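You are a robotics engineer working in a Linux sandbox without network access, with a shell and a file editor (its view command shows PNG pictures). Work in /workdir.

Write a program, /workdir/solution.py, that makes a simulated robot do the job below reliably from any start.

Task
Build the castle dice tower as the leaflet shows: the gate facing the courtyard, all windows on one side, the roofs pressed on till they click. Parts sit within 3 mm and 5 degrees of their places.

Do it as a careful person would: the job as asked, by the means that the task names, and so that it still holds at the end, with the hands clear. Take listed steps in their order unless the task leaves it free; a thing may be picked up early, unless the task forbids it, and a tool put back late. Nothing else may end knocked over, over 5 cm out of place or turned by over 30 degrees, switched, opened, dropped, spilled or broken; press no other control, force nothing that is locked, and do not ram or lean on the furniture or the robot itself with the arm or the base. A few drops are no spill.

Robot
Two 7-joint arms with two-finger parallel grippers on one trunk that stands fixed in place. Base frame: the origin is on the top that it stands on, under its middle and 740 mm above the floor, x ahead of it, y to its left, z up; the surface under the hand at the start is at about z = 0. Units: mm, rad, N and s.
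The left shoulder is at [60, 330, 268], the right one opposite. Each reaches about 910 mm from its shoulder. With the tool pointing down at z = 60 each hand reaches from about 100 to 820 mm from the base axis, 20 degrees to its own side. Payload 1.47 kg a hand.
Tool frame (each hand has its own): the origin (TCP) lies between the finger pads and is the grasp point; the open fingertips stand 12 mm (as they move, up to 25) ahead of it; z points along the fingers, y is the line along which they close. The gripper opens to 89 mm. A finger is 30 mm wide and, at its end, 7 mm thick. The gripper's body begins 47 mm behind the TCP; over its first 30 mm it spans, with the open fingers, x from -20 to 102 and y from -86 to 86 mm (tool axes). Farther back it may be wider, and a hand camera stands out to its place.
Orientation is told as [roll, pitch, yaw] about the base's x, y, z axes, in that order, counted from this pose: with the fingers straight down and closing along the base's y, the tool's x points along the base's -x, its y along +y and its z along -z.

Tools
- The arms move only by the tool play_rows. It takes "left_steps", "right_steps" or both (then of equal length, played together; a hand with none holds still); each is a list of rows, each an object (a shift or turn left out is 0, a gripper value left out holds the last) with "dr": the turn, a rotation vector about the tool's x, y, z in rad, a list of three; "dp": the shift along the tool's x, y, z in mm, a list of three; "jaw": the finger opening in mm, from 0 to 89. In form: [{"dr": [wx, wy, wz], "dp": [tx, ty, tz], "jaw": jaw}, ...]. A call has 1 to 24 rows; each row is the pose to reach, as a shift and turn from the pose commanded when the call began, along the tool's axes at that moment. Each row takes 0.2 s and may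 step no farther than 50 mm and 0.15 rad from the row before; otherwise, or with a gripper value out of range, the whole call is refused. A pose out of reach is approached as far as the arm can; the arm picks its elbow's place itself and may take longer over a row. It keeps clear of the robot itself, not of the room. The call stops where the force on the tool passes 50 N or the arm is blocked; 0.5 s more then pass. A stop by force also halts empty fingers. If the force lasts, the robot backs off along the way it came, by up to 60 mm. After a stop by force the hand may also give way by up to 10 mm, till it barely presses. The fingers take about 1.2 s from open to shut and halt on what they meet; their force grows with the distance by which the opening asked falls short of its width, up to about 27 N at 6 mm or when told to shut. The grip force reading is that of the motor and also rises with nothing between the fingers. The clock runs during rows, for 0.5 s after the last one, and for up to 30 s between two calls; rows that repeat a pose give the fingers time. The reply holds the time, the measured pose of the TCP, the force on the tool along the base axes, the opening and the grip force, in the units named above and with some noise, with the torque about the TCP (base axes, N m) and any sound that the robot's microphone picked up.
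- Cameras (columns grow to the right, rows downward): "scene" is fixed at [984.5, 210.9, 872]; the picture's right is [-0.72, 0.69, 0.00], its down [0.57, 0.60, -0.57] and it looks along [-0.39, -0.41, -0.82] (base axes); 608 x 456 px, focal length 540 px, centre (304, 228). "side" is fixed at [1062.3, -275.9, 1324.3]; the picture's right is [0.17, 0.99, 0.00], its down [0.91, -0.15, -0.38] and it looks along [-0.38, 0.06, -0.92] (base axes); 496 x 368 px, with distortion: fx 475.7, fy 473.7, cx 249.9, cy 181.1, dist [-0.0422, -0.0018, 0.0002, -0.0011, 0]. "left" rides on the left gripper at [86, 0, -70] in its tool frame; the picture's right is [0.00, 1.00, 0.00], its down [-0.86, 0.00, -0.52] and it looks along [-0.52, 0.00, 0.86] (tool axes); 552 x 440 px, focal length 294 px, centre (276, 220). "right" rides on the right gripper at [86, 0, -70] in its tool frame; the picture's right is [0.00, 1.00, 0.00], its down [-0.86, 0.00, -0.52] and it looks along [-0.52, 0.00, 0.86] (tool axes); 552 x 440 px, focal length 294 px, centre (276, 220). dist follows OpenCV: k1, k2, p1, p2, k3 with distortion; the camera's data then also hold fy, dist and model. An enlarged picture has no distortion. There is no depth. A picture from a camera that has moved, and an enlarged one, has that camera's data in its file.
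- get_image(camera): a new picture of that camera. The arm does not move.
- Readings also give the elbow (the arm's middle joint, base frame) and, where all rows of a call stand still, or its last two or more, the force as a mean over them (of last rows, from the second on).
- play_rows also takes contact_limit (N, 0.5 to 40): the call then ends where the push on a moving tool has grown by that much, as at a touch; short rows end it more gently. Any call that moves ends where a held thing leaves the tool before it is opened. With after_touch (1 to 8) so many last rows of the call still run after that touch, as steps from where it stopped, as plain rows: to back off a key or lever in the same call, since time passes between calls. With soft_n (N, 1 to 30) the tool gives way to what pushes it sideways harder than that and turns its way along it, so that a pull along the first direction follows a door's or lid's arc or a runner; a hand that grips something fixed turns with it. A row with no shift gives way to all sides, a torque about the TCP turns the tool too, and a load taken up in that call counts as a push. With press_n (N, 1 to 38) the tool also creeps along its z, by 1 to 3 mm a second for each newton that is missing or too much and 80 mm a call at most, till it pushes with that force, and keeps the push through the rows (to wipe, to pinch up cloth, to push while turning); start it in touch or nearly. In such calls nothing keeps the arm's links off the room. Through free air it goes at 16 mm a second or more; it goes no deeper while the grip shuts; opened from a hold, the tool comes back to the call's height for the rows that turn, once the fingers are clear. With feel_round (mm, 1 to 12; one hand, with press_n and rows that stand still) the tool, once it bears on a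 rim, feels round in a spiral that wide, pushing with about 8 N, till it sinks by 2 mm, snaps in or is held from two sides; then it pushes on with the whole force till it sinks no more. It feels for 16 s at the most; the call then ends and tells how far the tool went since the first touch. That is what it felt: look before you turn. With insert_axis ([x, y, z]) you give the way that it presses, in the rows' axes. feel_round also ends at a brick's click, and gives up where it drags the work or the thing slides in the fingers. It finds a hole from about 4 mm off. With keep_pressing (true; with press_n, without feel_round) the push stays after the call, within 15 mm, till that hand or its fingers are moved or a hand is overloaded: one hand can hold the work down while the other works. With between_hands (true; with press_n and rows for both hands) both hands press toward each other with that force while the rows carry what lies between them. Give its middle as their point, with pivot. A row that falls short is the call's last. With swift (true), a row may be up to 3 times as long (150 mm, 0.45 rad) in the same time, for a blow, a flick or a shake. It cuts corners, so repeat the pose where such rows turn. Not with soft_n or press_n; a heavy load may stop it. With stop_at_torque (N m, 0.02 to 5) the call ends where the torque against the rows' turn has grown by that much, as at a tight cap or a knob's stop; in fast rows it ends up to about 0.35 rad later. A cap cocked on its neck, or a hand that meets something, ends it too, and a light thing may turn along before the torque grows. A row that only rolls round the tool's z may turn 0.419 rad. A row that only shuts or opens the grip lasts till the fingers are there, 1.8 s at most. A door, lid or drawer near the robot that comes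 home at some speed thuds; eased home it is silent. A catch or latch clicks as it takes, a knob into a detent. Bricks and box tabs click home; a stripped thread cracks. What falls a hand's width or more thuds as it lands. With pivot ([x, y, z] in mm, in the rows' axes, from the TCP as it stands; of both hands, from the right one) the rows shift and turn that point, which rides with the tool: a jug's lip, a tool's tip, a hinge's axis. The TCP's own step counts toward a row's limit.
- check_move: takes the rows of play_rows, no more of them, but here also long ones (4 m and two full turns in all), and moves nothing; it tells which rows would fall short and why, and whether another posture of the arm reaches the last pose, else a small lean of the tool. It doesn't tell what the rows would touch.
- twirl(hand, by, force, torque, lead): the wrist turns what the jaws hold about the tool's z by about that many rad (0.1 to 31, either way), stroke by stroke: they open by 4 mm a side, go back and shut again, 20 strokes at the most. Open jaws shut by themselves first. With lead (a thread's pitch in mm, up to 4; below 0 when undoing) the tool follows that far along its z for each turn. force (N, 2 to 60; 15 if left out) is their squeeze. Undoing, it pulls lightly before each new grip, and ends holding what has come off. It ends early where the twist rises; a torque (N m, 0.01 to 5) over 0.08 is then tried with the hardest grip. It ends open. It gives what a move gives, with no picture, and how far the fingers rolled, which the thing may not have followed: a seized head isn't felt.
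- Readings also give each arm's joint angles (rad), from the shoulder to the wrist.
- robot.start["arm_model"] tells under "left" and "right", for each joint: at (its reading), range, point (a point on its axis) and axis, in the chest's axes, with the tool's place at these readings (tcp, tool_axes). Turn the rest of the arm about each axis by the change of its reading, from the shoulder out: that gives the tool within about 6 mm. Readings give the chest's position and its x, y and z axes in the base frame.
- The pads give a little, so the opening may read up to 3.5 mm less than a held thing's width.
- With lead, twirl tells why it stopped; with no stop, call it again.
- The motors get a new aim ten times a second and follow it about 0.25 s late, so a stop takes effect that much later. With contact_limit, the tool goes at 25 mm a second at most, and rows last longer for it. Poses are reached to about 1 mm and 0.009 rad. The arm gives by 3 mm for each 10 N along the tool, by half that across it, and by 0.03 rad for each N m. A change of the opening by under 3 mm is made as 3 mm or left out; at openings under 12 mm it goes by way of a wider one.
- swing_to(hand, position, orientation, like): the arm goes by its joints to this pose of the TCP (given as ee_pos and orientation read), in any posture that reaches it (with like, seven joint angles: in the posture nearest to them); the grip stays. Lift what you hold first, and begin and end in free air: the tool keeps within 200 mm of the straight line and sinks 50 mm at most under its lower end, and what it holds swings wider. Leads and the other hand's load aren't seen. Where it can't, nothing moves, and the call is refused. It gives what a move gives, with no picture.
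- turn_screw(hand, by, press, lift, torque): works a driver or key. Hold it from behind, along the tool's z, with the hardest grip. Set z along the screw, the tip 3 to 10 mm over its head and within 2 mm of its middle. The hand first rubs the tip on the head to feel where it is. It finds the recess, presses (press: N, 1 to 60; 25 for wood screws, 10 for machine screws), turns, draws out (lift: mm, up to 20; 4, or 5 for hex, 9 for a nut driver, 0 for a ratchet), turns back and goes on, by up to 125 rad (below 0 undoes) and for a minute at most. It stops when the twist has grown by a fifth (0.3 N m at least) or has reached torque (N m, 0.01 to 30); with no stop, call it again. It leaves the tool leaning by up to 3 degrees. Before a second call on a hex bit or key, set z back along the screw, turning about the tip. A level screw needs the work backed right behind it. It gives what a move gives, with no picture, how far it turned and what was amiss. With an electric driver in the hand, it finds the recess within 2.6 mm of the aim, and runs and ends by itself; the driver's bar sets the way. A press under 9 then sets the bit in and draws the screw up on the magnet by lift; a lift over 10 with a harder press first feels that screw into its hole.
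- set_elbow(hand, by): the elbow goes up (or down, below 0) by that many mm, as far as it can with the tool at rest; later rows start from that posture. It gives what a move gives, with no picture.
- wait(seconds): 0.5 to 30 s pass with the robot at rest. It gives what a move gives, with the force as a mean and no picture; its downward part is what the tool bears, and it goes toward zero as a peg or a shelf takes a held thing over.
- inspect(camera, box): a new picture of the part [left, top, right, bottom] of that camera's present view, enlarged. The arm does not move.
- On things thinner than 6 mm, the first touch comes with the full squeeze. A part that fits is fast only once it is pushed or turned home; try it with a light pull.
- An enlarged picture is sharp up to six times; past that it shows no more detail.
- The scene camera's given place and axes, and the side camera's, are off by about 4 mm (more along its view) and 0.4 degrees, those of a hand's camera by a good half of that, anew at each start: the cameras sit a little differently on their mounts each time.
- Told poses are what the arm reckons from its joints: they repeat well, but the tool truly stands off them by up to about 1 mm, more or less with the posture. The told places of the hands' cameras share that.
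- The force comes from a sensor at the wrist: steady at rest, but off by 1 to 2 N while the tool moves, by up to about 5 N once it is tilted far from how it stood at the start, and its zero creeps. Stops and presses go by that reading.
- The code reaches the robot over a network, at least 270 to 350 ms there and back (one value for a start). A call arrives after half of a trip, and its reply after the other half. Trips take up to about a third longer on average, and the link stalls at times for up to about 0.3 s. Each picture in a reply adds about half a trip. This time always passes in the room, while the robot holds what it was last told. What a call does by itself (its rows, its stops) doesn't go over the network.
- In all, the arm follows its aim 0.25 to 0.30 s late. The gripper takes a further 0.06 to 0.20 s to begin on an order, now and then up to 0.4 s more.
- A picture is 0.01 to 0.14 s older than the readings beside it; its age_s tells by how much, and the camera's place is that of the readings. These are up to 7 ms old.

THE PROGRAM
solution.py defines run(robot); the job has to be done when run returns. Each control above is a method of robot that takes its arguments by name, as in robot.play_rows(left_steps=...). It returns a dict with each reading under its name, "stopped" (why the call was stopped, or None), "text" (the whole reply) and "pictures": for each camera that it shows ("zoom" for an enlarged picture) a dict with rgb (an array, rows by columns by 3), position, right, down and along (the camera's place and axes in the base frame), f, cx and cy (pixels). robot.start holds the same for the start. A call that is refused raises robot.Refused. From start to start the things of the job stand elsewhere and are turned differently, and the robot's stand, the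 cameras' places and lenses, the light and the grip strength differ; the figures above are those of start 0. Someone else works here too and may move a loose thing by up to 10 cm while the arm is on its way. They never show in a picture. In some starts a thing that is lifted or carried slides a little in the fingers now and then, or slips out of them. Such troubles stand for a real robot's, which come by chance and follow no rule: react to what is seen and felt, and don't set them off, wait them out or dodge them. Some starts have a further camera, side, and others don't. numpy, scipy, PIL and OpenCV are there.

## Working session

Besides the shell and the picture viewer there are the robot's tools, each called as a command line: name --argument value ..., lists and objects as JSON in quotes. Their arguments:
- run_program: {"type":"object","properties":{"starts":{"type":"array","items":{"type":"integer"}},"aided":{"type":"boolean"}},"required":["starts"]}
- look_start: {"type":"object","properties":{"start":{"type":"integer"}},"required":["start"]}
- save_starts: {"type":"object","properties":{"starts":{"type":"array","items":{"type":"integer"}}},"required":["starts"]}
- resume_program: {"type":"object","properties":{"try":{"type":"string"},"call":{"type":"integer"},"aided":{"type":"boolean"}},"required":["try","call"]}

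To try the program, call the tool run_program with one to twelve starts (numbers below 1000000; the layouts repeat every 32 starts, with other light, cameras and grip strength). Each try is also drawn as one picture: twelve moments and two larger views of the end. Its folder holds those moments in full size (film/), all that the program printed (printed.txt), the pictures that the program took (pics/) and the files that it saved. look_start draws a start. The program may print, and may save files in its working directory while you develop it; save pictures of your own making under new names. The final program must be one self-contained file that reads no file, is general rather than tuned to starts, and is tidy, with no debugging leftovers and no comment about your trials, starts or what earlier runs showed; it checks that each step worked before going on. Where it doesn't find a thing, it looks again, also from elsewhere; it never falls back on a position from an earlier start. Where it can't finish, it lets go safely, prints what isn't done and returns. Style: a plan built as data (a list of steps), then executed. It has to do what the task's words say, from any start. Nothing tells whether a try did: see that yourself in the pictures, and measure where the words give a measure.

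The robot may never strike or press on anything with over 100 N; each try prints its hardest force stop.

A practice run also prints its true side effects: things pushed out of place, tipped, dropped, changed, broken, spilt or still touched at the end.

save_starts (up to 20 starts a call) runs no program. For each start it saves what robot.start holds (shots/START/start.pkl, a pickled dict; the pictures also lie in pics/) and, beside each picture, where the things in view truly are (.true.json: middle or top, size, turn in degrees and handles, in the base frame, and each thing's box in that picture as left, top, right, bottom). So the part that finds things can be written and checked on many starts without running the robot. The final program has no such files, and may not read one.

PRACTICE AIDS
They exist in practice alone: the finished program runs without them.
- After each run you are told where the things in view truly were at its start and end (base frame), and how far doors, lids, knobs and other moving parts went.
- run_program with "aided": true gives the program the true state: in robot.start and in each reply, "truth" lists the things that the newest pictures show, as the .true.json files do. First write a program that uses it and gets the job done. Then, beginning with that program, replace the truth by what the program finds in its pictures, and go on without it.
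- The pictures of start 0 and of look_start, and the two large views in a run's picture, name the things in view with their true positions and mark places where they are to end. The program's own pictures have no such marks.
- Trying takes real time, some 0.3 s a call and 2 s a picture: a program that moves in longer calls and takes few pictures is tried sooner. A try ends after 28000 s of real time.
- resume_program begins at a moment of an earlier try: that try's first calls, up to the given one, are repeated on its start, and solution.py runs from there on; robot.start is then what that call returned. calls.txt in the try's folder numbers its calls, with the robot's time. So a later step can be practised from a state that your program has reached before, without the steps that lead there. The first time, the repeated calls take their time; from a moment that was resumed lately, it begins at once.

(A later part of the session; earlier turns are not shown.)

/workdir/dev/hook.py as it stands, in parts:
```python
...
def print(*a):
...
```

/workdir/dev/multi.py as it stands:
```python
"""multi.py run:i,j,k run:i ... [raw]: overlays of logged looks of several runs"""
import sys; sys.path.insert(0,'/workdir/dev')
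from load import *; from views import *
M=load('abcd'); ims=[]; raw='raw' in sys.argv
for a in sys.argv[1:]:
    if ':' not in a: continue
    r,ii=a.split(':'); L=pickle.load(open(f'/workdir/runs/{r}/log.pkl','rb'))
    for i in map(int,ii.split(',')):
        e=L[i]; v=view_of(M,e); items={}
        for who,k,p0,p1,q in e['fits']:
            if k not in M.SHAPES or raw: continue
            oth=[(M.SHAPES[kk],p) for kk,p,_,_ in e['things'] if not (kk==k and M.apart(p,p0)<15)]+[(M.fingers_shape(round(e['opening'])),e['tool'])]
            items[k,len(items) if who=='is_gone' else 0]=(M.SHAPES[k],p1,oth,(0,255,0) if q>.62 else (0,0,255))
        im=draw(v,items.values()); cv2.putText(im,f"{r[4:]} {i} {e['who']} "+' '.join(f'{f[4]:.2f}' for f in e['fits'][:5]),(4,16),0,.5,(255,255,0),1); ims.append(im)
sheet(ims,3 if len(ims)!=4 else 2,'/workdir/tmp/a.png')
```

```bash
cd /workdir && for s in 0 17 21; do echo "#### $s"; grep -n -E "DROP|^==|^[a-z]|seen|snapshot" runs/043_start$s/dev.txt | cut -c1-190 | awk '/DROP/{f=1} {a[NR]=$0} END{for(i=NR-28;i<=NR;i++) if(i>0) print a[i]}'; done
```

```text
#### 0
181:      seen pillar [560.11 -53.24  10.16] h-167.8 l87.8
182:   snapshot 60
183:== pillar NO WAY w0 from [560.11 -53.24  10.16] h-167.8 l87.8 (89s)
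184:fetch: no grip suited the pillar where it lay
199:      seen pillar [560.12 -53.23  10.13] h-167.1 l87.8
200:   snapshot 62
201:== pillar NO WAY w0 from [560.12 -53.23  10.13] h-167.1 l87.8 (82s)
202:fetch: no grip suited the pillar where it lay
216:      seen pillar [560.12 -53.24  10.15] h-167.3 l87.8
217:   snapshot 64
218:== pillar NO WAY w0 from [560.12 -53.24  10.15] h-167.3 l87.8 (80s)
219:fetch: no grip suited the pillar where it lay
233:      seen pillar [560.12 -53.23  10.16] h-167.2 l87.8
234:   snapshot 66
235:== pillar NO WAY w0 from [560.12 -53.23  10.16] h-167.2 l87.8 (70s)
236:fetch: no grip suited the pillar where it lay
250:      seen pillar [560.12 -53.23  10.1 ] h-167.8 l87.8
251:   snapshot 68
252:== pillar NO WAY w0 from [560.12 -53.23  10.1 ] h-167.8 l87.8 (66s)
253:fetch: no grip suited the pillar where it lay
267:      seen pillar [560.12 -53.24  10.16] h-167.8 l87.8
268:   snapshot 70
269:== pillar NO WAY w0 from [560.12 -53.24  10.16] h-167.8 l87.8 (81s)
270:fetch: no grip suited the pillar where it lay
284:      seen pillar [560.12 -53.23  10.12] h-167.6 l87.8
285:   snapshot 72
286:== pillar NO WAY w0 from [560.12 -53.23  10.12] h-167.6 l87.8 (87s)
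287:fetch: no grip suited the pillar where it lay
289:peak MB 317 cpu 1059
#### 17
81:      seen pillar [464.59  -0.42   3.34] h90.0 l0.5
86:   DROP at 0.5395009129280924
89:fetch: the pillar slipped out of the fingers
104:      seen pillar [ 569.19 -101.44    0.05] h43.3 l0.4
105:   snapshot 40
106:== pillar  right c0.0 tilt 0>0 w20 from [ 569.19 -101.44    0.05] h-46.7 l0.4 to [ 657.15 -187.87    7.78] h68.2 l0.1 (0s)
111:      seen pillar [ 569.09 -101.01   -0.55] h43.6 l0.4
117:    #51 look 18 mouth_seen
142:   snapshot 62
143:== pillar  right c0.0 tilt 0>0 w20 from [464.7   54.41   3.86] h89.7 l0.0 to [ 630.77 -254.68    7.74] h68.1 l0.1 (0s)
148:      seen pillar [465.16  54.08   2.88] h-0.0 l0.3
154:    #72 look 21 mouth_seen
183:   snapshot 85
184:== short rampart RELAY left c0.3 tilt 0>0 w4.5 from [649.42 168.52   4.01] h89.7 l0.0 to [507.72 108.64   4.  ] h60.0 l0.0 (1s)
190:      seen short rampart [649.8  168.92   3.31] h89.7 l0.2
204:   snapshot 101
205:== short rampart  right c0.3 tilt 0>0 w4.5 from [507.72 108.64   4.  ] h-120.0 l0.0 to [ 644.55 -221.58    7.8 ] h-111.9 l0.1 (0s)
212:      seen short rampart [509.58 109.01   3.04] h60.5 l0.2
217:   DROP at 0.7497741183928804
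220:fetch: the short rampart slipped out of the fingers
386:      seen short rampart [743.51 -82.23  -0.03] h102.4 l0.2
387:   snapshot 169
388:== short rampart RELAY left c2.0 tilt 38>38 w4.5 from [743.51 -82.23   0.01] h102.4 l0.2 to [465.81  63.22   4.  ] h-60.0 l0.0 (9s)
397:fetch: the short rampart is not where it was
637:seek: the short rampart cannot be found
638:   snapshot 263
846:fetch: the short rampart cannot be found
1066:seek: the short rampart cannot be found
1068:peak MB 351 cpu 1368
#### 21
369:== long rampart HAND left c0.6 tilt 0>90 w34 from [ 566.33 -117.01    2.8 ] h-155.8 l89.8 to [430. 120. 255.] h0.0 l0.0 (0s)
370:== long rampart HAND right c0.0 tilt 0>0 w4.5 from [430. 120. 255.] h180.0 l0.0 to [ 551.59 -168.31    6.68] h-145.9 l0.2 (0s)
378:      seen long rampart [ 564.06 -118.27    2.76] h-155.9 l89.6
414:    #201 look 48 mouth_seen
441:   snapshot 213
442:== long rampart  right c1.4 tilt 15>15 w4.5 from [657.97  48.83   4.02] h-92.7 l0.0 to [ 591.65 -228.17    6.18] h34.1 l0.2 (1s)
447:      seen long rampart [651.7   48.29   1.46] h86.9 l0.1
448:== long rampart  right c1.3 tilt 15>15 w4.5 from [651.7   48.29   4.08] h86.9 l0.1 to [ 591.65 -228.17    6.18] h-145.9 l0.2 (0s)
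452:      seen long rampart [651.75  47.74   1.89] h86.9 l0.2
459:    #227 look 52 mouth_seen
484:   snapshot 238
485:== gatehouse  right c0.0 tilt 0>0 w56 from [ 484.53 -413.74    4.05] h89.7 l0.1 to [ 502.6  -245.03    6.25] h34.1 l0.2 (0s)
489:      seen gatehouse [ 483.65 -413.33    2.49] h89.7 l0.1
494:   DROP at 0.4571923338303263
497:fetch: the gatehouse slipped out of the fingers
553:      seen gatehouse [ 555.1  -270.02   38.94] h28.6 l90.1
554:   snapshot 267
555:== gatehouse RELAY right c2.6 tilt 53>38 w56 from [ 555.1  -270.02   42.13] h28.6 l90.1 to [ 660. -275.    0.] h60.0 l0.0 (30s)
562:fetch: the gatehouse is not where it was
643:      seen roof [573.22 132.85  15.98] h37.5 l116.8
650:      seen red pennant [472.31 121.6    4.19] h87.1 l4.2
686:      seen gatehouse [ 537.01 -231.14   38.55] h60.1 l89.7
694:      seen roof [532.58   9.02   3.11] h-2.7 l0.0
695:   snapshot 313
696:== gatehouse RELAY right c2.5 tilt 60>30 w56 from [ 537.01 -231.14   42.05] h60.1 l89.7 to [ 465. -110.    0.] h-150.0 l0.0 (22s)
703:fetch: the gatehouse is not where it was
904:      seen roof [541.57 173.87   3.66] h-2.0 l0.0
975:seek: the gatehouse cannot be found
977:peak MB 363 cpu 1075
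```

```bash
cd /workdir && python - <<'E'
from PIL import Image
import glob
ims=[]
for s in (0,14,17,21,31):
    fs=sorted(glob.glob(f'runs/043_start{s}/film/*'))
    print(fs[-3:])
E
```

```text
['runs/043_start0/film/09_392s.png', 'runs/043_start0/film/10_482s.png', 'runs/043_start0/film/11_579s.png']
['runs/043_start14/film/09_1135s.png', 'runs/043_start14/film/10_1332s.png', 'runs/043_start14/film/11_1523s.png']
['runs/043_start17/film/09_1328s.png', 'runs/043_start17/film/10_1653s.png', 'runs/043_start17/film/11_1909s.png']
['runs/043_start21/film/09_1194s.png', 'runs/043_start21/film/10_1410s.png', 'runs/043_start21/film/11_1632s.png']
['runs/043_start31/film/09_1169s.png', 'runs/043_start31/film/10_1377s.png', 'runs/043_start31/film/11_1552s.png']
```

```bash
cd /workdir && sed -n 217,400p runs/043_start17/dev.txt | cut -c1-170 | grep -v "is_gone" | head -150
```

```text
   DROP at 0.7497741183928804
    #111 t289 r swing move<_dropping_later n1  p[ 609.9 -139.7  114.3] F[ 0.8 -0.3 -0.2] o4.9  
    #112 t290 r play_ jaw<_dropping_later n1  p[ 610.6 -139.5  114.2] F[ 0.5 -0.3 -0.1] o14.8  
fetch: the short rampart slipped out of the fingers
    #113 t292 r swing move<travel n1  p[ 642.7 -184.7  285. ] F[ 0.8 -0.2 -0.1] o14.8  
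    #114 t295 r play_ jaw<hover_over n1  p[ 642.2 -184.5  285. ] F[ 0.6 -0.3 -0.1] o88.7  
    #116 look 26 check
      follow courtyard q0.96 d[-0.61 -0.11  0.08] r[ 0.   -0.   -0.01]
    #117 t299 r swing move<travel n1  p[ 596.3 -144.1  290.5] F[ 0.5 -0.1  0. ] o88.7  
    #119 look 27 overview
      search short rampart 6s 0.76@650,57 0.76@650,57 0.67@653,40 0.66@634,-73 0.64@650,47 0.62@599,20
    #120 look 28 take_stock
      take_stock short rampart q0.49 d[ 0.49 -0.31 -1.28] r[-0.01  0.09 -0.36]
      search short rampart 2s 0.48@635,-73 0.19@643,-52 0.16@641,-72 0.15@649,-52 0.12@640,-47 0.12@640,-53
      propped short rampart q0.57 d[  2.7    5.88 -17.82] r[ 6.39 -2.99 -0.49]
    #121 look 29 take_stock
      take_stock short rampart q0.24 d[ 1.24  0.18 -1.71] r[ 0.01 -1.42 -0.  ]
      search short rampart 2s 0.27@766,-194L 0.26@743,-181L 0.25@743,-168L 0.24@743,-154L 0.23@743,-163L 0.18@738,-206
      propped short rampart q0.38 d[ 1.15 11.36 -1.79] r[16.71 -1.97 -5.15]
    #122 look 30 take_stock
      take_stock short rampart q0.22 d[1.31 0.95 0.44] r[ 0.01  1.57 -0.  ]
      search short rampart 2s 0.28@743,-169L 0.26@743,-182L 0.24@766,-160L 0.24@766,-194L 0.23@741,-154L 0.21@764,-146L
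      propped short rampart q0.39 d[ 0.57 11.01 -3.15] r[16.82  0.1   0.18]
    #123 t333 r swing move<park n1  p[ 330.5 -499.4  330. ] F[ 0.5 -0.3  0.2] o88.7  
    #124 t336 l swing move<travel n1  p[607.1  68.7 284.3] F[-0.3 -0.3 -0.2] o11.9  
    #125 t339 l play_ jaw<hover_over n1  p[607.   69.9 284.9] F[-0.3 -0.4 -0.3] o88.7  
    #127 look 31 overview
      candidates short rampart q0.00 d[-2.36 -2.78  0.06] r[-0.   -0.01 -0.39]
      search short rampart 3s 0.64@635,-72 0.63@655,51 0.62@654,61 0.59@650,31 0.54@654,46 0.51@631,-81
    #128 look 32 take_stock
      take_stock short rampart q0.47 d[-0.62 -0.05 -1.66] r[-0.04 -0.05 -0.02]
      search short rampart 2s 0.47@634,-72 0.38@630,-83 0.16@630,-70 0.14@635,-54 0.13@635,-89 0.13@645,-74
      propped short rampart q0.59 d[-5.77  0.78 -8.7 ] r[1.06 4.72 0.47]
    #129 look 33 take_stock
      take_stock short rampart q0.37 d[-2.96  0.38 -0.81] r[ 0.84 -0.03  0.46]
      search short rampart 1s 0.50@634,-72 0.22@625,-94 0.14@636,-88 0.16@609,-52L 0.11@633,-94 0.09@649,-73
      propped short rampart q0.60 d[-5.5   0.83 -8.44] r[1.15 4.39 0.52]
    #130 look 34 take_stock
      take_stock short rampart q0.32 d[0.71 2.75 0.16] r[0.08 0.   0.88]
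      search short rampart 1s 0.70@649,74 0.67@649,23 0.66@649,40 0.49@650,30 0.31@620,79L 0.24@650,47
      propped short rampart q0.64 d[-4.98  5.67  4.17] r[ 1.47 19.9   1.67]
    #131 t361 l swing move<park n1  p[330.9 500.1 329.8] F[ 0.1 -0.2  0.4] o88.7  
    #132 t364 r swing move<travel n1  p[ 623.  -176.8  285.8] F[ 0.8 -0.4 -0.1] o88.7  
    #134 look 35 overview
      search short rampart 3s 0.65@635,-73 0.54@743,-272L 0.47@742,-281 0.49@741,-272L 0.42@742,-297 0.35@740,-288
    #135 look 36 take_stock
      take_stock short rampart q0.46 d[ 0.46  0.47 -2.42] r[0.03 0.04 0.32]
      search short rampart 2s 0.46@634,-72 0.25@623,-47 0.23@629,-87 0.25@637,-74L 0.19@636,-52 0.16@628,-73
      propped short rampart q0.58 d[-0.4  -1.13 -3.65] r[-3.91  1.39 -0.06]
    #136 look 37 take_stock
      take_stock short rampart q0.38 d[0.46 0.13 0.6 ] r[ 0.35 -0.23  0.  ]
      search short rampart 1s 0.37@743,-261L 0.36@743,-309L 0.34@743,-301L 0.25@743,-291 0.22@743,-257 0.21@743,-302
      propped short rampart q0.42 d[ 0.41 -5.08  0.93] r[-6.93  0.17  3.08]
    #137 look 38 take_stock
      take_stock short rampart q0.23 d[ 0.12 -0.47 -0.04] r[ 0.09  0.04 -0.01]
      search short rampart 1s 0.34@743,-309L 0.34@766,-293L 0.33@743,-299L 0.29@766,-276L 0.24@743,-308 0.24@743,-297
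      propped short rampart q0.40 d[-0.09 -3.04  0.68] r[-6.95  0.11  1.5 ]
    #138 t387 r swing move<travel n1  p[ 603.6 -521.8  284.8] F[0.9 0.  0. ] o88.7  
    #140 look 39 overview
      search short rampart 5s 0.64@691,-521 0.61@691,-521 0.53@684,-607 0.40@688,-602 0.33@740,-423 0.37@441,-393L
    #141 look 40 take_stock
      take_stock short rampart q0.19 d[ 0.91  0.83 -0.17] r[-0.    0.    0.17]
      search short rampart 1s 0.31@690,-538 0.29@694,-491 0.25@690,-517 0.15@690,-530 0.12@697,-508 0.11@699,-487
      propped short rampart q0.29 d[-4.84 -5.2   5.1 ] r[-0.71  7.69 -0.05]
    #142 look 41 take_stock
      take_stock short rampart q0.28 d[ 0.75 -0.45  0.06] r[-0.17 -0.   -0.23]
      search short rampart 1s 0.30@690,-536 0.28@690,-541 0.28@694,-491 0.27@690,-517 0.16@690,-531 0.14@698,-491
      propped short rampart q0.35 d[ 4.06 -6.81  2.89] r[-13.68 -13.71  -1.57]
    #143 look 42 take_stock
      take_stock short rampart q0.24 d[-2.52 -3.77 -0.11] r[-0.26 -0.03  5.3 ]
      search short rampart 1s 0.22@660,-632 0.21@683,-602 0.16@666,-621 0.16@660,-632 0.15@682,-618 0.08@686,-614
      propped short rampart q0.45 d[ 0.11  3.49 -0.67] r[-3.78 -0.21 -0.52]
    #144 t413 r swing move<travel n1  p[ 725.5 -143.5  290.5] F[0.9 0.  0. ] o88.7  
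    #146 look 43 overview
      search short rampart 11s 0.74@595,40 0.66@650,41 0.59@635,-73 0.52@748,-86 0.45@748,-273 0.44@748,-272
    #147 look 44 take_stock
      take_stock short rampart q0.47 d[ 0.02  0.58 -1.99] r[-0.02  0.04 -0.06]
      search short rampart 2s 0.47@635,-73 0.34@640,-74 0.31@606,-61L 0.26@623,-47 0.23@647,-77 0.20@648,-77
      propped short rampart q0.59 d[ 0.99 -5.93  0.56] r[-10.3   -1.82  -1.06]
    #148 look 45 take_stock
      take_stock short rampart q0.31 d[-1.09 -0.39  0.23] r[ 0.01  0.   -0.14]
      search short rampart 2s 0.34@748,-101 0.33@748,-112 0.31@748,-67 0.31@748,-62 0.26@748,-119 0.22@748,-73L
      propped short rampart q0.51 d[0.58 3.43 3.82] r[ 6.47 -6.38 -0.36]
    #149 look 46 take_stock
      take_stock short rampart q0.25 d[ 3.1  -0.41 -0.05] r[-0.04  0.01 -0.  ]
      search short rampart 2s 0.26@748,-224 0.25@748,-281 0.24@748,-284 0.24@748,-240 0.24@748,-249 0.23@748,-307
      propped short rampart q0.41 d[ 9.6   8.36 -2.88] r[ -1.3   -8.63 -26.19]
    #150 t449 r swing move<travel n1  p[597.8 -17.  290. ] F[0.8 0.2 0.1] o88.7  
    #152 look 47 overview
      candidates short rampart q0.07 d[-2.44 -0.64  0.06] r[0.   0.   0.07]
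      search short rampart 7s 0.83@650,58 0.82@650,58 0.62@600,70 0.56@635,-72 0.55@600,34 0.51@600,34
    #153 look 48 take_stock
      take_stock short rampart q0.47 d[-0.09 -0.48 -0.52] r[ 0.06 -0.   -0.75]
      search short rampart 2s 0.48@636,-73 0.22@638,-55 0.22@633,-72L 0.14@647,-56 0.12@630,-70 0.16@665,-83L
      propped short rampart q0.53 d[-3.09 -1.84 -5.26] r[-2.9   3.05 -0.18]
    #154 look 49 take_stock
      take_stock short rampart q0.17 d[-0.48 -0.14 -0.11] r[-0.01  0.05  0.03]
      search short rampart 2s 0.23@743,-78L 0.23@743,-50L 0.21@766,-54L 0.20@777,-74L 0.20@766,-75L 0.19@766,-85L
      propped short rampart q0.44 d[ 1.12  2.41 -0.02] r[-13.26  -1.28 -10.73]
    #155 look 50 take_stock
      take_stock short rampart q0.30 d[0.08 1.4  0.1 ] r[ 0.08 -0.   -4.3 ]
      search short rampart 2s 0.61@650,22 0.61@650,22 0.27@650,90 0.23@654,47 0.23@653,39 0.15@651,57
      propped short rampart q0.98 d[ 5.49 28.72 -9.54] r[63.87 -6.67 -4.07]
    #156 t483 r swing move<travel n1  p[ 532.3 -116.   284.9] F[ 0.5 -0.1 -0.1] o88.7  
    #158 look 51 overview
      search short rampart 3s 0.80@335,-181 0.66@594,24 0.58@625,18L 0.48@595,23 0.47@644,-64 0.47@342,-175
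    #159 look 52 take_stock
      take_stock short rampart q0.32 d[ 3.21  4.75 -0.21] r[-0.02 -0.   -0.1 ]
      search short rampart 2s 0.39@638,-65 0.33@629,-89 0.24@634,-73L 0.23@666,-83L 0.19@662,-95L 0.08@633,-82
      propped short rampart q0.56 d[ 3.45 -2.06 -3.05] r[ -3.1  -24.08   0.9 ]
    #160 t496 r swing move<travel n1  p[ 667.9 -263.3  285.2] F[ 0.7 -0.3  0.2] o88.7  
    #162 look 53 overview
      search short rampart 6s 0.51@767,-216L 0.39@742,-377L 0.34@743,-173 0.37@742,-374L 0.37@766,-381L 0.30@742,-399
    #163 look 54 take_stock
      take_stock short rampart q0.22 d[ 2.24 -0.33 -0.27] r[ 0.01 -0.59 -0.01]
      search short rampart 2s 0.44@764,-182L 0.29@743,-207 0.27@743,-167 0.22@745,-214 0.26@742,-214L 0.26@742,-208L
      propped short rampart q0.42 d[ 0.04  0.64 -0.22] r[-10.25  -0.15   1.82]
    #164 look 55 take_stock
      take_stock short rampart q0.25 d[-0.08 -0.05  0.1 ] r[ 0.03 -0.13  0.  ]
      search short rampart 3s 0.28@743,-398 0.30@765,-405L 0.27@742,-396L 0.27@742,-368L 0.27@742,-410L 0.21@742,-347
      propped short rampart q0.42 d[0.05 2.81 0.01] r[ 2.02 -0.    1.4 ]
    #165 look 56 take_stock
      take_stock short rampart q0.04 d[-2.42  4.05 -0.07] r[ 0.73  0.01 -4.09]
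      search short rampart 3s 0.26@742,-174 0.30@742,-160L 0.25@748,-183 0.22@742,-137 0.27@779,-179L 0.26@742,-168L
      propped short rampart q0.01 d[1.78 2.79 1.6 ] r[ 1.08 -4.95 -0.2 ]
    #166 t536 r swing move<travel n1  p[ 809.8 -224.   250.3] F[ 1.  -0.3 -0.2] o88.7  
    #168 look 57 overview
      search short rampart 6s 0.64@744,-87 0.59@747,-114 0.39@751,-221 0.38@751,-132 0.36@751,-143 0.35@751,-194
    #169 look 58 take_stock
      take_stock short rampart q0.67 d[ 4.89 -0.04 -0.02] r[-0.22 -0.    1.57]
      search short rampart 2s 0.32@748,-88 0.31@748,-94 0.28@747,-77 0.20@746,-74 0.20@747,-117 0.18@748,-34
      propped short rampart q0.78 d[-15.27  -0.11  10.99] r[-0.25 28.75 -0.02]
      seen short rampart [743.51 -82.23  -0.03] h102.4 l0.2
   snapshot 169
== short rampart RELAY left c2.0 tilt 38>38 w4.5 from [743.51 -82.23   0.01] h102.4 l0.2 to [465.81  63.22   4.  ] h-60.0 l0.0 (9s)
    #170 t564 l play_ jaw<approach n1  p[330.6 500.  329.7] F[-0.3 -0.3 -0.2] o16.8  
    #171 t568 r swing move<park n1  p[ 329.4 -500.   330.2] F[ 1.1 -0.2  0.2] o88.7  
    #172 t571 l swing move<travel n1  p[740.7 -71.7 124.3] F[0.1 0.  0.6] o16.8  
    #173 t573 l play_ move<travel n3  p[741.  -70.7  93.1] F[ 0.  -0.4  0.5] o16.8  
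    #175 look 59 sight
      sight short rampart q0.13 d[-2.22 -2.9   0.12] r[ 0.01 -0.06 12.65]
      search short rampart 4s 0.51@786,-160L 0.49@799,-127L 0.45@780,-182L 0.39@784,-110 0.35@739,-95 0.34@739,-105
      propped short rampart q0.64 d[ 2.82 -3.1   0.42] r[-9.96  0.08 -1.21]
fetch: the short rampart is not where it was
    #176 t590 l play_ move<park n3  p[740.6 -69.9 122.6] F[-0.6  0.2  0.1] o16.8  
    #177 t594 l swing move<park n1  p[329.8 500.4 330.1] F[ 0.2 -0.5  0.1] o16.8  
    #178 t597 r swing move<travel n1  p[ 641.7 -185.3  285. ] F[ 0.6 -0.3 -0.2] o88.7  
```

```bash
cd /workdir && sed -n 494,562p runs/043_start21/dev.txt | cut -c1-190 | grep -v "is_gone" | head -70
```

```text
   DROP at 0.4571923338303263
    #246 t602 r swing move<_dropping_later n1  p[ 492.3 -335.8  132.8] F[-0.1 -0.2 -0.6] o56.1  
    #247 t603 r play_ jaw<_dropping_later n1  p[ 492.2 -336.2  132.5] F[0.2 0.  0. ] o66.0  
fetch: the gatehouse slipped out of the fingers
    #248 t606 r swing move<travel n1  p[ 626.5 -185.2  285.1] F[ 0.1  0.  -0.1] o66.0  
    #249 t608 r play_ jaw<hover_over n1  p[ 626.5 -185.1  285.1] F[ 0.2  0.2 -0.2] o88.8  
    #251 look 55 check
      follow courtyard q0.93 d[ 1.07 -0.31  0.27] r[0.   0.   0.02]
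    #252 t612 r swing move<travel n1  p[ 548.5 -338.   284.6] F[ 0.3 -0.1 -0.2] o88.8  
    #254 look 56 overview
      candidates gatehouse q0.00 d[-0.7   0.65  0.03] r[-0.   -0.    1.12]
      search gatehouse 5s 0.52@498,-316L 0.42@497,-316 0.42@498,-316 0.38@514,-335 0.47@499,-317L 0.41@586,-257L
    #255 look 57 take_stock
      take_stock gatehouse q0.38 d[-0.98  0.13  0.7 ] r[ 0.43 -0.26 -0.35]
      search gatehouse 4s 0.38@522,-257 0.33@496,-318 0.31@493,-325 0.38@499,-317L 0.33@510,-295L 0.32@483,-352L
      propped gatehouse q0.46 d[-4.62  0.91 -0.06] r[0.04 1.51 2.2 ]
    #256 look 58 take_stock
      take_stock gatehouse q0.34 d[-0.8  -1.6  -0.33] r[ 0.1  -0.23 -7.13]
      search gatehouse 4s 0.33@496,-324 0.30@531,-255 0.34@510,-295L 0.36@495,-323L 0.31@483,-352L 0.36@494,-325L
      propped gatehouse q0.42 d[-5.28 -5.03 -3.98] r[ -2.49  13.57 -10.61]
    #257 look 59 take_stock
      take_stock gatehouse q0.33 d[ 0.55  1.02 -0.66] r[-0.2  -0.08 -6.99]
      search gatehouse 5s 0.41@529,-255L 0.32@495,-322 0.33@510,-295L 0.33@482,-354L 0.37@499,-317L 0.32@483,-352L
      propped gatehouse q0.46 d[-10.    -1.87   1.79] r[-0.    3.94  8.25]
    #258 t656 r swing move<travel n1  p[ 596.6 -490.8  284.7] F[ 0.5 -0.2 -0.8] o88.8  
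    #260 look 60 overview
      candidates gatehouse q0.00 d[4.21 3.88 0.08] r[ 0.02  0.01 -3.78]
      search gatehouse 4s 0.52@469,-564L 0.51@437,-530L 0.46@472,-532 0.46@472,-530 0.48@503,-533L 0.48@478,-503L
    #261 look 61 take_stock
      take_stock gatehouse q0.31 d[ 0.02 -0.21  1.02] r[-0.1  -0.14  1.35]
      search gatehouse 4s 0.47@468,-502L 0.37@502,-533L 0.33@511,-530 0.34@437,-532L 0.28@474,-530 0.25@510,-533
      propped gatehouse q0.43 d[13.99 -0.19 10.11] r[ 1.15 -3.52 -1.59]
    #262 look 62 take_stock
      take_stock gatehouse q0.24 d[-0.8   0.87  0.03] r[ 0.02 -0.05 -2.87]
      search gatehouse 5s 0.35@464,-309L 0.32@513,-292L 0.26@500,-316 0.30@489,-348L 0.29@479,-342L 0.26@503,-290L
      propped gatehouse q0.53 d[6.8  8.57 5.53] r[11.82 -7.17 -3.07]
    #263 look 63 take_stock
      take_stock gatehouse q0.26 d[-0.06 -0.48  0.24] r[0.02 0.11 0.36]
      search gatehouse 4s 0.30@522,-282 0.34@540,-307L 0.33@520,-326L 0.31@492,-300L 0.26@500,-315 0.30@547,-263L
      propped gatehouse q0.57 d[9.25 8.52 7.35] r[ 12.35 -10.13  -4.69]
    #264 t699 r swing move<travel n1  p[ 612.1 -194.6  285.4] F[-0.2  0.4  0. ] o88.8  
    #266 look 64 overview
      candidates gatehouse q0.02 d[-1.47  3.05  0.05] r[-0.    0.   -1.13]
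      search gatehouse 5s 0.66@523,-220L 0.63@556,-269L 0.49@606,-202L 0.48@595,-158L 0.42@542,-246 0.41@503,-321
    #267 look 65 take_stock
      take_stock gatehouse q0.70 d[2.21 1.27 0.18] r[ 0.16  0.07 -0.43]
      search gatehouse 5s 0.74@522,-220L 0.69@555,-270L 0.48@569,-227L 0.41@541,-246 0.40@512,-266L 0.45@542,-245L
      propped gatehouse q0.70 d[ 1.49  1.04 -0.  ] r[0.   0.   0.35]
      seen gatehouse [ 555.1  -270.02   38.94] h28.6 l90.1
   snapshot 267
== gatehouse RELAY right c2.6 tilt 53>38 w56 from [ 555.1  -270.02   42.13] h28.6 l90.1 to [ 660. -275.    0.] h60.0 l0.0 (30s)
    #268 t738 r play_ jaw<approach n1  p[ 612.1 -196.2  285.1] F[ 0.5  0.  -0.3] o68.1  
    #269 t740 r swing move<travel n1  p[ 518.1 -216.5  106.6] F[0.8 0.2 0.6] o68.1  
    #271 look 66 sight
      sight gatehouse q0.31 d[-0.06  0.08 -3.18] r[ 5.99  0.18 -0.11]
      search gatehouse 10s 0.43@723,-370 0.42@697,-350 0.44@698,-397L 0.39@719,-381 0.40@583,-363L 0.34@593,-351
      propped gatehouse q0.40 d[ 0.6  36.42  8.96] r[-14.9   -4.42   0.56]
fetch: the gatehouse is not where it was
```

```bash
cd /workdir && python dev/multi.py 043_start17:28,32,36,58 043_start21:56,57,63,65 043_start0:25 && echo ok
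```

```text
ok
```

View /workdir/tmp/a.png

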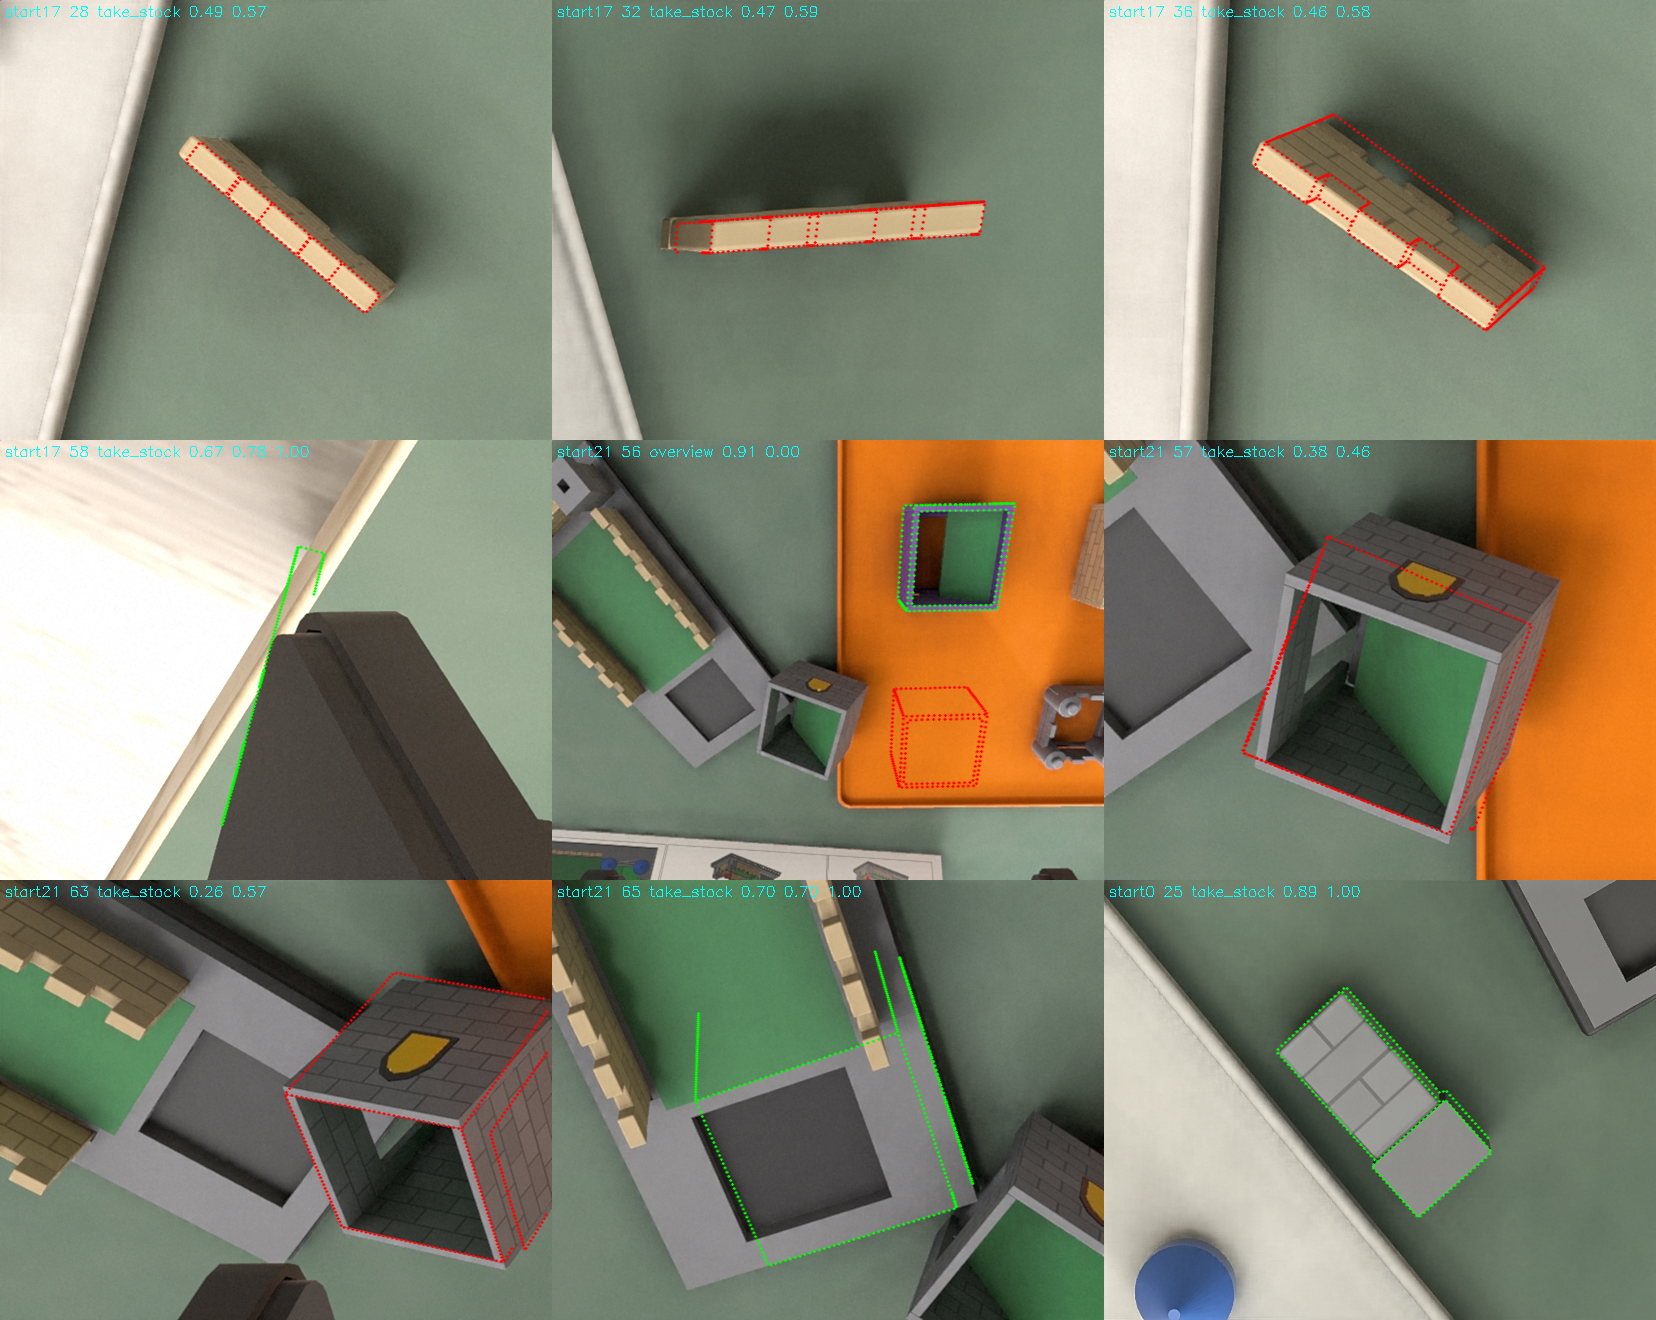

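```bash
cd /workdir && sed -n 1,300p src/b_shapes.py
```

```text
# ------------------------------------------------------------------ models of the things

class Shape:
    """Convex solids, with the edges that a camera can see on them."""

    def __init__(self, colour=None, turns=1, lying=()):
        self.colour = colour
        self.turns = turns  # how often its edges look the same in a full turn; 0 for a round thing
        self.rests = [np.eye(4)] + [frame(pitch=p * DEG, roll=r * DEG) for p, r in lying]
        self.steady = self.rests[:2]  # the ways in which it may be set down
        self.solids, self.edges, self.flanks, self.pinches, self.nips = [], [], [], [], []
        self.painted = self.solids  # the solids that bear its colour
        self.ramp = self.window = self.holder = self.marks = None
        self.sway = 0.0  # how far it may lean where it stands
        self.period = 0.0  # the step at which its edges repeat along x
        self.sketches = {}

    def outline(self, points, closed=True):
        points = [np.array(p, float) for p in points]
        self.edges += zip(points, points[1:] + points[:1] if closed else points[1:])

    def rectangle(self, x0, x1, y0, y1, z):
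        self.outline([(x0, y0, z), (x1, y0, z), (x1, y1, z), (x0, y1, z)])

    def uprights(self, x0, x1, y0, y1, z0, z1):
        for x, y in product((x0, x1), (y0, y1)):
            self.outline([(x, y, z0), (x, y, z1)], closed=False)

    def block(self, x0, x1, y0, y1, z0, z1):
        self.solids.append(np.array(list(product((x0, x1), (y0, y1), (z0, z1))), float))

    def box(self, x0, x1, y0, y1, z0, z1, rims=None):
        self.block(x0, x1, y0, y1, z0, z1)
        self.uprights(x0, x1, y0, y1, z0, z1)
        for z in (z0, z1) if rims is None else rims:
            self.rectangle(x0, x1, y0, y1, z)

    @staticmethod
    def circle(x, y, z, radius, count=20):
        angles = np.arange(count) * 2 * np.pi / count
        return np.c_[x + radius * np.cos(angles), y + radius * np.sin(angles), np.full(count, z)]

    def ring(self, x, y, z, radius):
        count = int(np.clip(4 * radius, 10, 32))
        self.outline(self.circle(x, y, z, radius * (1 + (np.pi / count) ** 2 / 3), count))

    def cone(self, x, y, z0, r0, z1, r1):
        self.solids.append(np.r_[self.circle(x, y, z0, r0), self.circle(x, y, z1, r1)])
        self.flanks.append((x, y, z0, r0, z1, r1))

    def pinch(self, point, yaw, width, depths, offsets=(0, -5, 5, -9, 9), cost=0.0):
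        """A place to take it by, across y turned by `yaw`; the fingertips go one of the depths past the point."""
        self.pinches.append((frame(point, yaw * DEG), width, depths, offsets, cost))

    def nip(self, point, yaw, width, cost=0.0):
        """A place to take it by its edges when it lies flat; a cost of 2 or more means no room for a second hand."""
        self.nips += [(frame(point) @ inv(rest) @ frame(yaw=yaw * DEG), width, cost) for rest in self.rests[1:]]

    @cached_property
    def corners(self):
        return np.concatenate(self.solids)

    @cached_property
    def wires(self):
        """Points along all its edges."""
        return np.concatenate([np.linspace(a, b, int(norm(b - a) / 8) + 2) for a, b in self.edges])

    @cached_property
    def middle(self):
        return (self.corners.min(0) + self.corners.max(0)) / 2

    @cached_property
    def radius(self):
        return norm(self.corners - self.middle, axis=1).max()

    @cached_property
    def planes(self):
        """For each solid, its faces as rows [normal, offset]; inside is below zero."""
        return [np.unique(ConvexHull(s).equations.round(4), axis=0) for s in self.solids]

    @cached_property
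    def planted(self):
        """The part as it shows when it stands in its holder."""
        shape = Shape(self.colour)
        shape.solids, shape.edges = self.solids + self.holder.solids, self.edges + self.holder.edges
        shape.flanks = self.flanks
        return shape

    @cached_property
    def props(self):
        """Ways in which it may lie with one side up on something."""
        return [frame(pitch=pitch, roll=roll) @ self.rests[1] for pitch, roll, _ in self.circle(0, 0, 0, 0.45, 4)]

    def looks(self, pose):
        return self.planted if self.holder and lean(pose) < 0.2 else self

    def stood(self, pose, level):
        """The pose raised or lowered till the thing touches the level."""
        return shifted(pose, (level - apply(pose, self.corners)[:, 2].min()) * UP)

    def farthest(self, one, other):
        """How far any corner moves between two poses."""
        return norm(apply(one, self.corners) - apply(other, self.corners), axis=1).max()

    def surroundings(self, pose, margin):
        corners = apply(pose, self.corners)
        return np.concatenate([corners + step for step in margin * np.r_[np.eye(3)[:2], -np.eye(3)[:2]]])

    def hides(self, points, eye):
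        hidden = np.zeros(len(points), bool)
        for planes in self.planes:
            depth = -(points @ planes[:, :3].T + planes[:, 3]) - 0.06
            rate = (eye - points) @ planes[:, :3].T + 1e-9
            enter = np.where(rate < 0, depth / rate, 0).max(1)
            leave = np.where(rate > 0, depth / rate, 1).min(1)
            hidden |= np.maximum(enter, 0) < np.minimum(leave, 1)
        return hidden

    def distance(self, points):
        """A lower bound on the distance of the points from the thing."""
        return np.min([(points @ p[:, :3].T + p[:, 3]).max(-1) for p in self.planes], axis=0)

    def samples(self, eye, spacing):
        """Points on the edges and outlines that show from the eye, and their directions."""
        lines = list(self.edges)
        for x, y, z0, r0, z1, r1 in self.flanks:
            dx, dy, dz = eye - (x, y, z0)
            cosine = (r0 - dz * (r0 - r1) / (z1 - z0)) / max(np.hypot(dx, dy), 1e-6)
            if abs(cosine) < 1:
                for a in np.arctan2(dy, dx) + np.array([1, -1]) * np.arccos(cosine):
                    lines.append([(x + r * np.cos(a), y + r * np.sin(a), z) for r, z in ((r0, z0), (r1, z1))])
        lines = np.array(lines, float)
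        spans = lines[:, 1] - lines[:, 0]
        lengths = norm(spans, axis=1)
        counts = np.maximum(1, np.round(lengths / spacing)).astype(int)
        which = np.repeat(np.arange(len(lines)), counts)
        along = np.concatenate([(np.arange(n) + 0.5) / n for n in counts])
        points = lines[which, 0] + spans[which] * along[:, None]
        seen = ~self.hides(points, eye)
        return points[seen], (spans / lengths[:, None])[which][seen]

    def sketch(self, eye):
        """Some sixty samples as they show from about the eye's direction."""
        direction = tuple(np.round(6 * (eye - self.middle) / norm(eye - self.middle)))
        if direction not in self.sketches:
            points, directions = self.samples(self.middle + 60 * np.array(direction), self.radius / 10)
            some = np.linspace(0, len(points) - 1, min(60, len(points))).astype(int)
            self.sketches[direction] = points[some], directions[some]
        return self.sketches[direction]


SOCKET_DEPTH = 6.0  # how far a part goes into the courtyard or the storey under it
COURT_TOP = 14.0
TRAY_FLOOR = 4.0
TOWER_X, PILLAR_X, RAMPART_X, SIDE_Y = -64.0, 81.0, 19.0, 36.0
PEG_XY, TURRET_TOP = 22.0, 33.6


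def courtyard_shape():
    shape = Shape("felt")
    shape.block(-100, 100, -50, 50, 0, COURT_TOP)
    shape.rectangle(-100, 100, -50, 50, COURT_TOP)
    shape.rectangle(-34, 70, -31, 31, COURT_TOP + 0.2)
    holes = [(TOWER_X, 0, 24.85, 24.85), (PILLAR_X, 0, 2.58, 23.2)]
    for y in (-SIDE_Y, SIDE_Y):
        holes += [(RAMPART_X, y, 48.25, 2.58), (PILLAR_X, y, 9.18, 9.18)]
    for x, y, a, b in holes:
        shape.rectangle(x - a, x + a, y - b, y + b, COURT_TOP)
    shape.painted = [np.array(list(product((-34, 70), (-31, 31), (COURT_TOP,))), float)]
    return shape


def storey_shape(colour, height, ramp):
    """`ramp` gives x and z of the two ends of the green ramp inside."""
    shape = Shape(colour, turns=4, lying=[(90, 0), (180, 0)])
    shape.box(-27.83, 27.83, -27.83, 27.83, SOCKET_DEPTH, height)
    shape.block(-24.5, 24.5, -24.5, 24.5, 0, SOCKET_DEPTH)
    for half, z in ((24.98, height), (24.5, 0)):
        shape.rectangle(-half, half, -half, half, z)
    walls = Shape()
    for a, b in ((-28, -25), (25, 28)):
        walls.block(a, b, -28, 28, SOCKET_DEPTH, height)
        walls.block(-28, 28, a, b, SOCKET_DEPTH, height)
    shape.painted = walls.solids
    shape.ramp = np.array(ramp, float)
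    shape.pinch((0, 0, height - 9), 90, 56, (9,))
    shape.pinch((0, 0, height - 7), 0, 56, (6,), cost=0.8)
    shape.window = np.array(list(product((-4, 0, 4), (-28.5,), height - np.array([19, 23, 27]))))
    return shape


def crown_shape():
    shape = Shape("stone", turns=4, lying=[(90, 0), (180, 0)])
    wall = Shape()
    inner, outer = 25.09, 27.87
    wall.block(-PEG_XY, PEG_XY, inner, outer, SOCKET_DEPTH, 22)
    wall.box(-4.92, 4.92, inner, outer, 22, 27.93, rims=[27.93])
    wall.outline([(-16, outer, SOCKET_DEPTH), (16, outer, SOCKET_DEPTH)], closed=False)
    for y, side in product((inner, outer), (-1, 1)):
        wall.outline([(5 * side, y, 22), (15 * side, y, 22)], closed=False)
    for k in range(4):
        turn = frame(yaw=k * np.pi / 2)
        shape.solids += [apply(turn, s) for s in wall.solids]
        shape.edges += [apply(turn, e) for e in wall.edges]
        x, y, _ = apply(turn, (PEG_XY, PEG_XY, 0))
        shape.cone(x, y, SOCKET_DEPTH, 7.8, TURRET_TOP, 7.8)
        shape.cone(x, y, TURRET_TOP, 4, 39.04, 4)
        for z, radius in ((TURRET_TOP, 7.8), (39.04, 4), (40.06, 3)):
            shape.ring(x, y, z, radius)
    shape.painted = list(shape.solids)
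    shape.block(-24.5, 24.5, -24.5, 24.5, 0, SOCKET_DEPTH)
    shape.pinch((0, 0, 16), 0, 56, (7,), offsets=(0,))
    return shape


def pillar_shape():
    shape = Shape("grey", turns=4, lying=[(87.8, 0), (180, 0)])
    shape.box(-8.8, 8.8, -8.8, 8.8, 0.15, 29.85, rims=[0.15])
    shape.box(-9.98, 9.98, -9.98, 9.98, 29.85, 44)
    shape.rectangle(-2.67, 2.67, -2.67, 2.67, 44)
    shape.pinch((0, 0, 37), 0, 20, (7, 4))
    return shape


def rampart_shape(half, merlons):
    shape = Shape("tan", turns=2, lying=[(0, 90)])
    merlon, sill, face = 9.85, 28.25, 2.43
    shape.box(-half, half, -face, face, 0, sill, rims=[0])
    shape.period = (2 * half - merlon) / (merlons - 1)
    for k in range(merlons):
        x = k * shape.period - half
        shape.box(x, x + merlon, -face, face, sill, 34, rims=[34])
        if k:
            shape.rectangle(x - shape.period + merlon, x, -face, face, sill)
    shape.pinch((0, 0, 24), 0, 4.5, (6,))
    for x in np.linspace(-1, 1, 7) * (half - 10):
        shape.nip((x, 0, 17), 0, 34, cost=0.0 if abs(x) > 35 else 2 + abs(x) / 50)
    for z in (17, 11, 23) if half < 35 else ():
        shape.nip((0, 0, z), 90, 2 * half, cost=abs(z - 17) / 12)
    shape.holder = Shape()
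    shape.holder.block(-half - 3.8, half + 3.8, -5.2, 5.2, 0, 6)
    return shape


def roof_shape():
    shape = Shape("blue", turns=0, lying=[(116.8, 0)])
    profile = [(0, 9.92), (0.52, 10.42), (8.02, 10.42), (25.93, 1.21)]
    for low, high in zip(profile, profile[1:]):
        shape.cone(0, 0, *low, *high)
    for z, radius in profile + [(0, 4.66)]:
        shape.ring(0, 0, z, radius)
    shape.pinch((0, 0, 4.5), 0, 21, (2.5, 4), offsets=(0, -2, 2))
    shape.pinch((0, 0, 4.5), 0, 21, (2.5, 1.2), offsets=(-7, 7), cost=0.5)
    return shape


def pennant_shape(colour):
    shape = Shape(colour, lying=[(0, 90), (0, -90)])
    shape.cone(0, 0, 0.8, 2.39, 51, 2.39)
    shape.solids.append(np.r_[shape.circle(0, 0, 0, 1.5), shape.circle(0, 0, 52, 1.5)])
    for z, radius in ((0.8, 2.39), (51, 2.39), (52, 1.5)):
        shape.ring(0, 0, z, radius)
    flag = [(2, 33.1), (21.87, 36.7), (21.87, 46.37), (2, 49.67)]
    sides = [[(x, y, z) for x, z in flag] for y in (-1.36, 1.36)]
    shape.solids.append(np.concatenate(sides))
    for side in sides:
        shape.outline(side, closed=False)
    for k in (1, 2):
        shape.outline([side[k] for side in sides], closed=False)
    shape.sway, shape.steady, shape.rests[0] = 0.04, shape.rests[1:], frame(pitch=0.05)
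    shape.pinch((5, 0, 43), 0, 4.7, (7,), offsets=(0, -5, 5))
    for z, cost in ((11, 0.0), (6, 0.3), (15, 0.3)):
        shape.nip((0, 0, z), 90, 4.7, cost)
    shape.nip((9.8, 0, 42), 90, 24.3, cost=2.5)
    shape.holder = Shape()
    shape.holder.cone(0, 0, 0, 6.8, 13, 6.8)
    shape.holder.ring(0, 0, 13, 2.39)
    return shape


def tray_shape(colour):
    shape = Shape(colour, turns=2)
    for a, b in ((-132, -128), (128, 132)):
        shape.block(-145, 145, a, b, 0, 10)
        shape.block(a + np.sign(a) * 13, b + np.sign(a) * 13, -132, 132, 0, 10)
    shape.block(-145, 145, -132, 132, 0, TRAY_FLOOR - 0.5)
    for side in (-1, 1):
        shape.outline([(-130, 131 * side, 10), (130, 131 * side, 10)], closed=False)
        shape.outline([(144 * side, -117, 10), (144 * side, 117, 10)], closed=False)
    return shape


def leaflet_shape(ridge, back, printed):
    """A tent whose front rises from the y axis to the ridge (x, z), and whose back comes down at x = `back`."""
    def front(across, up):
        return np.array([(v * ridge[0], u, v * ridge[1]) for u, v in product(across, np.divide(up, norm(ridge)))])

    shape, across, length = Shape(), np.linspace(-200, 200, 9), norm(ridge)
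    shape.solids.append(np.r_[front((-211, 211), (0, length)), [(back, u, 0) for u in (-211, 211)]])
```

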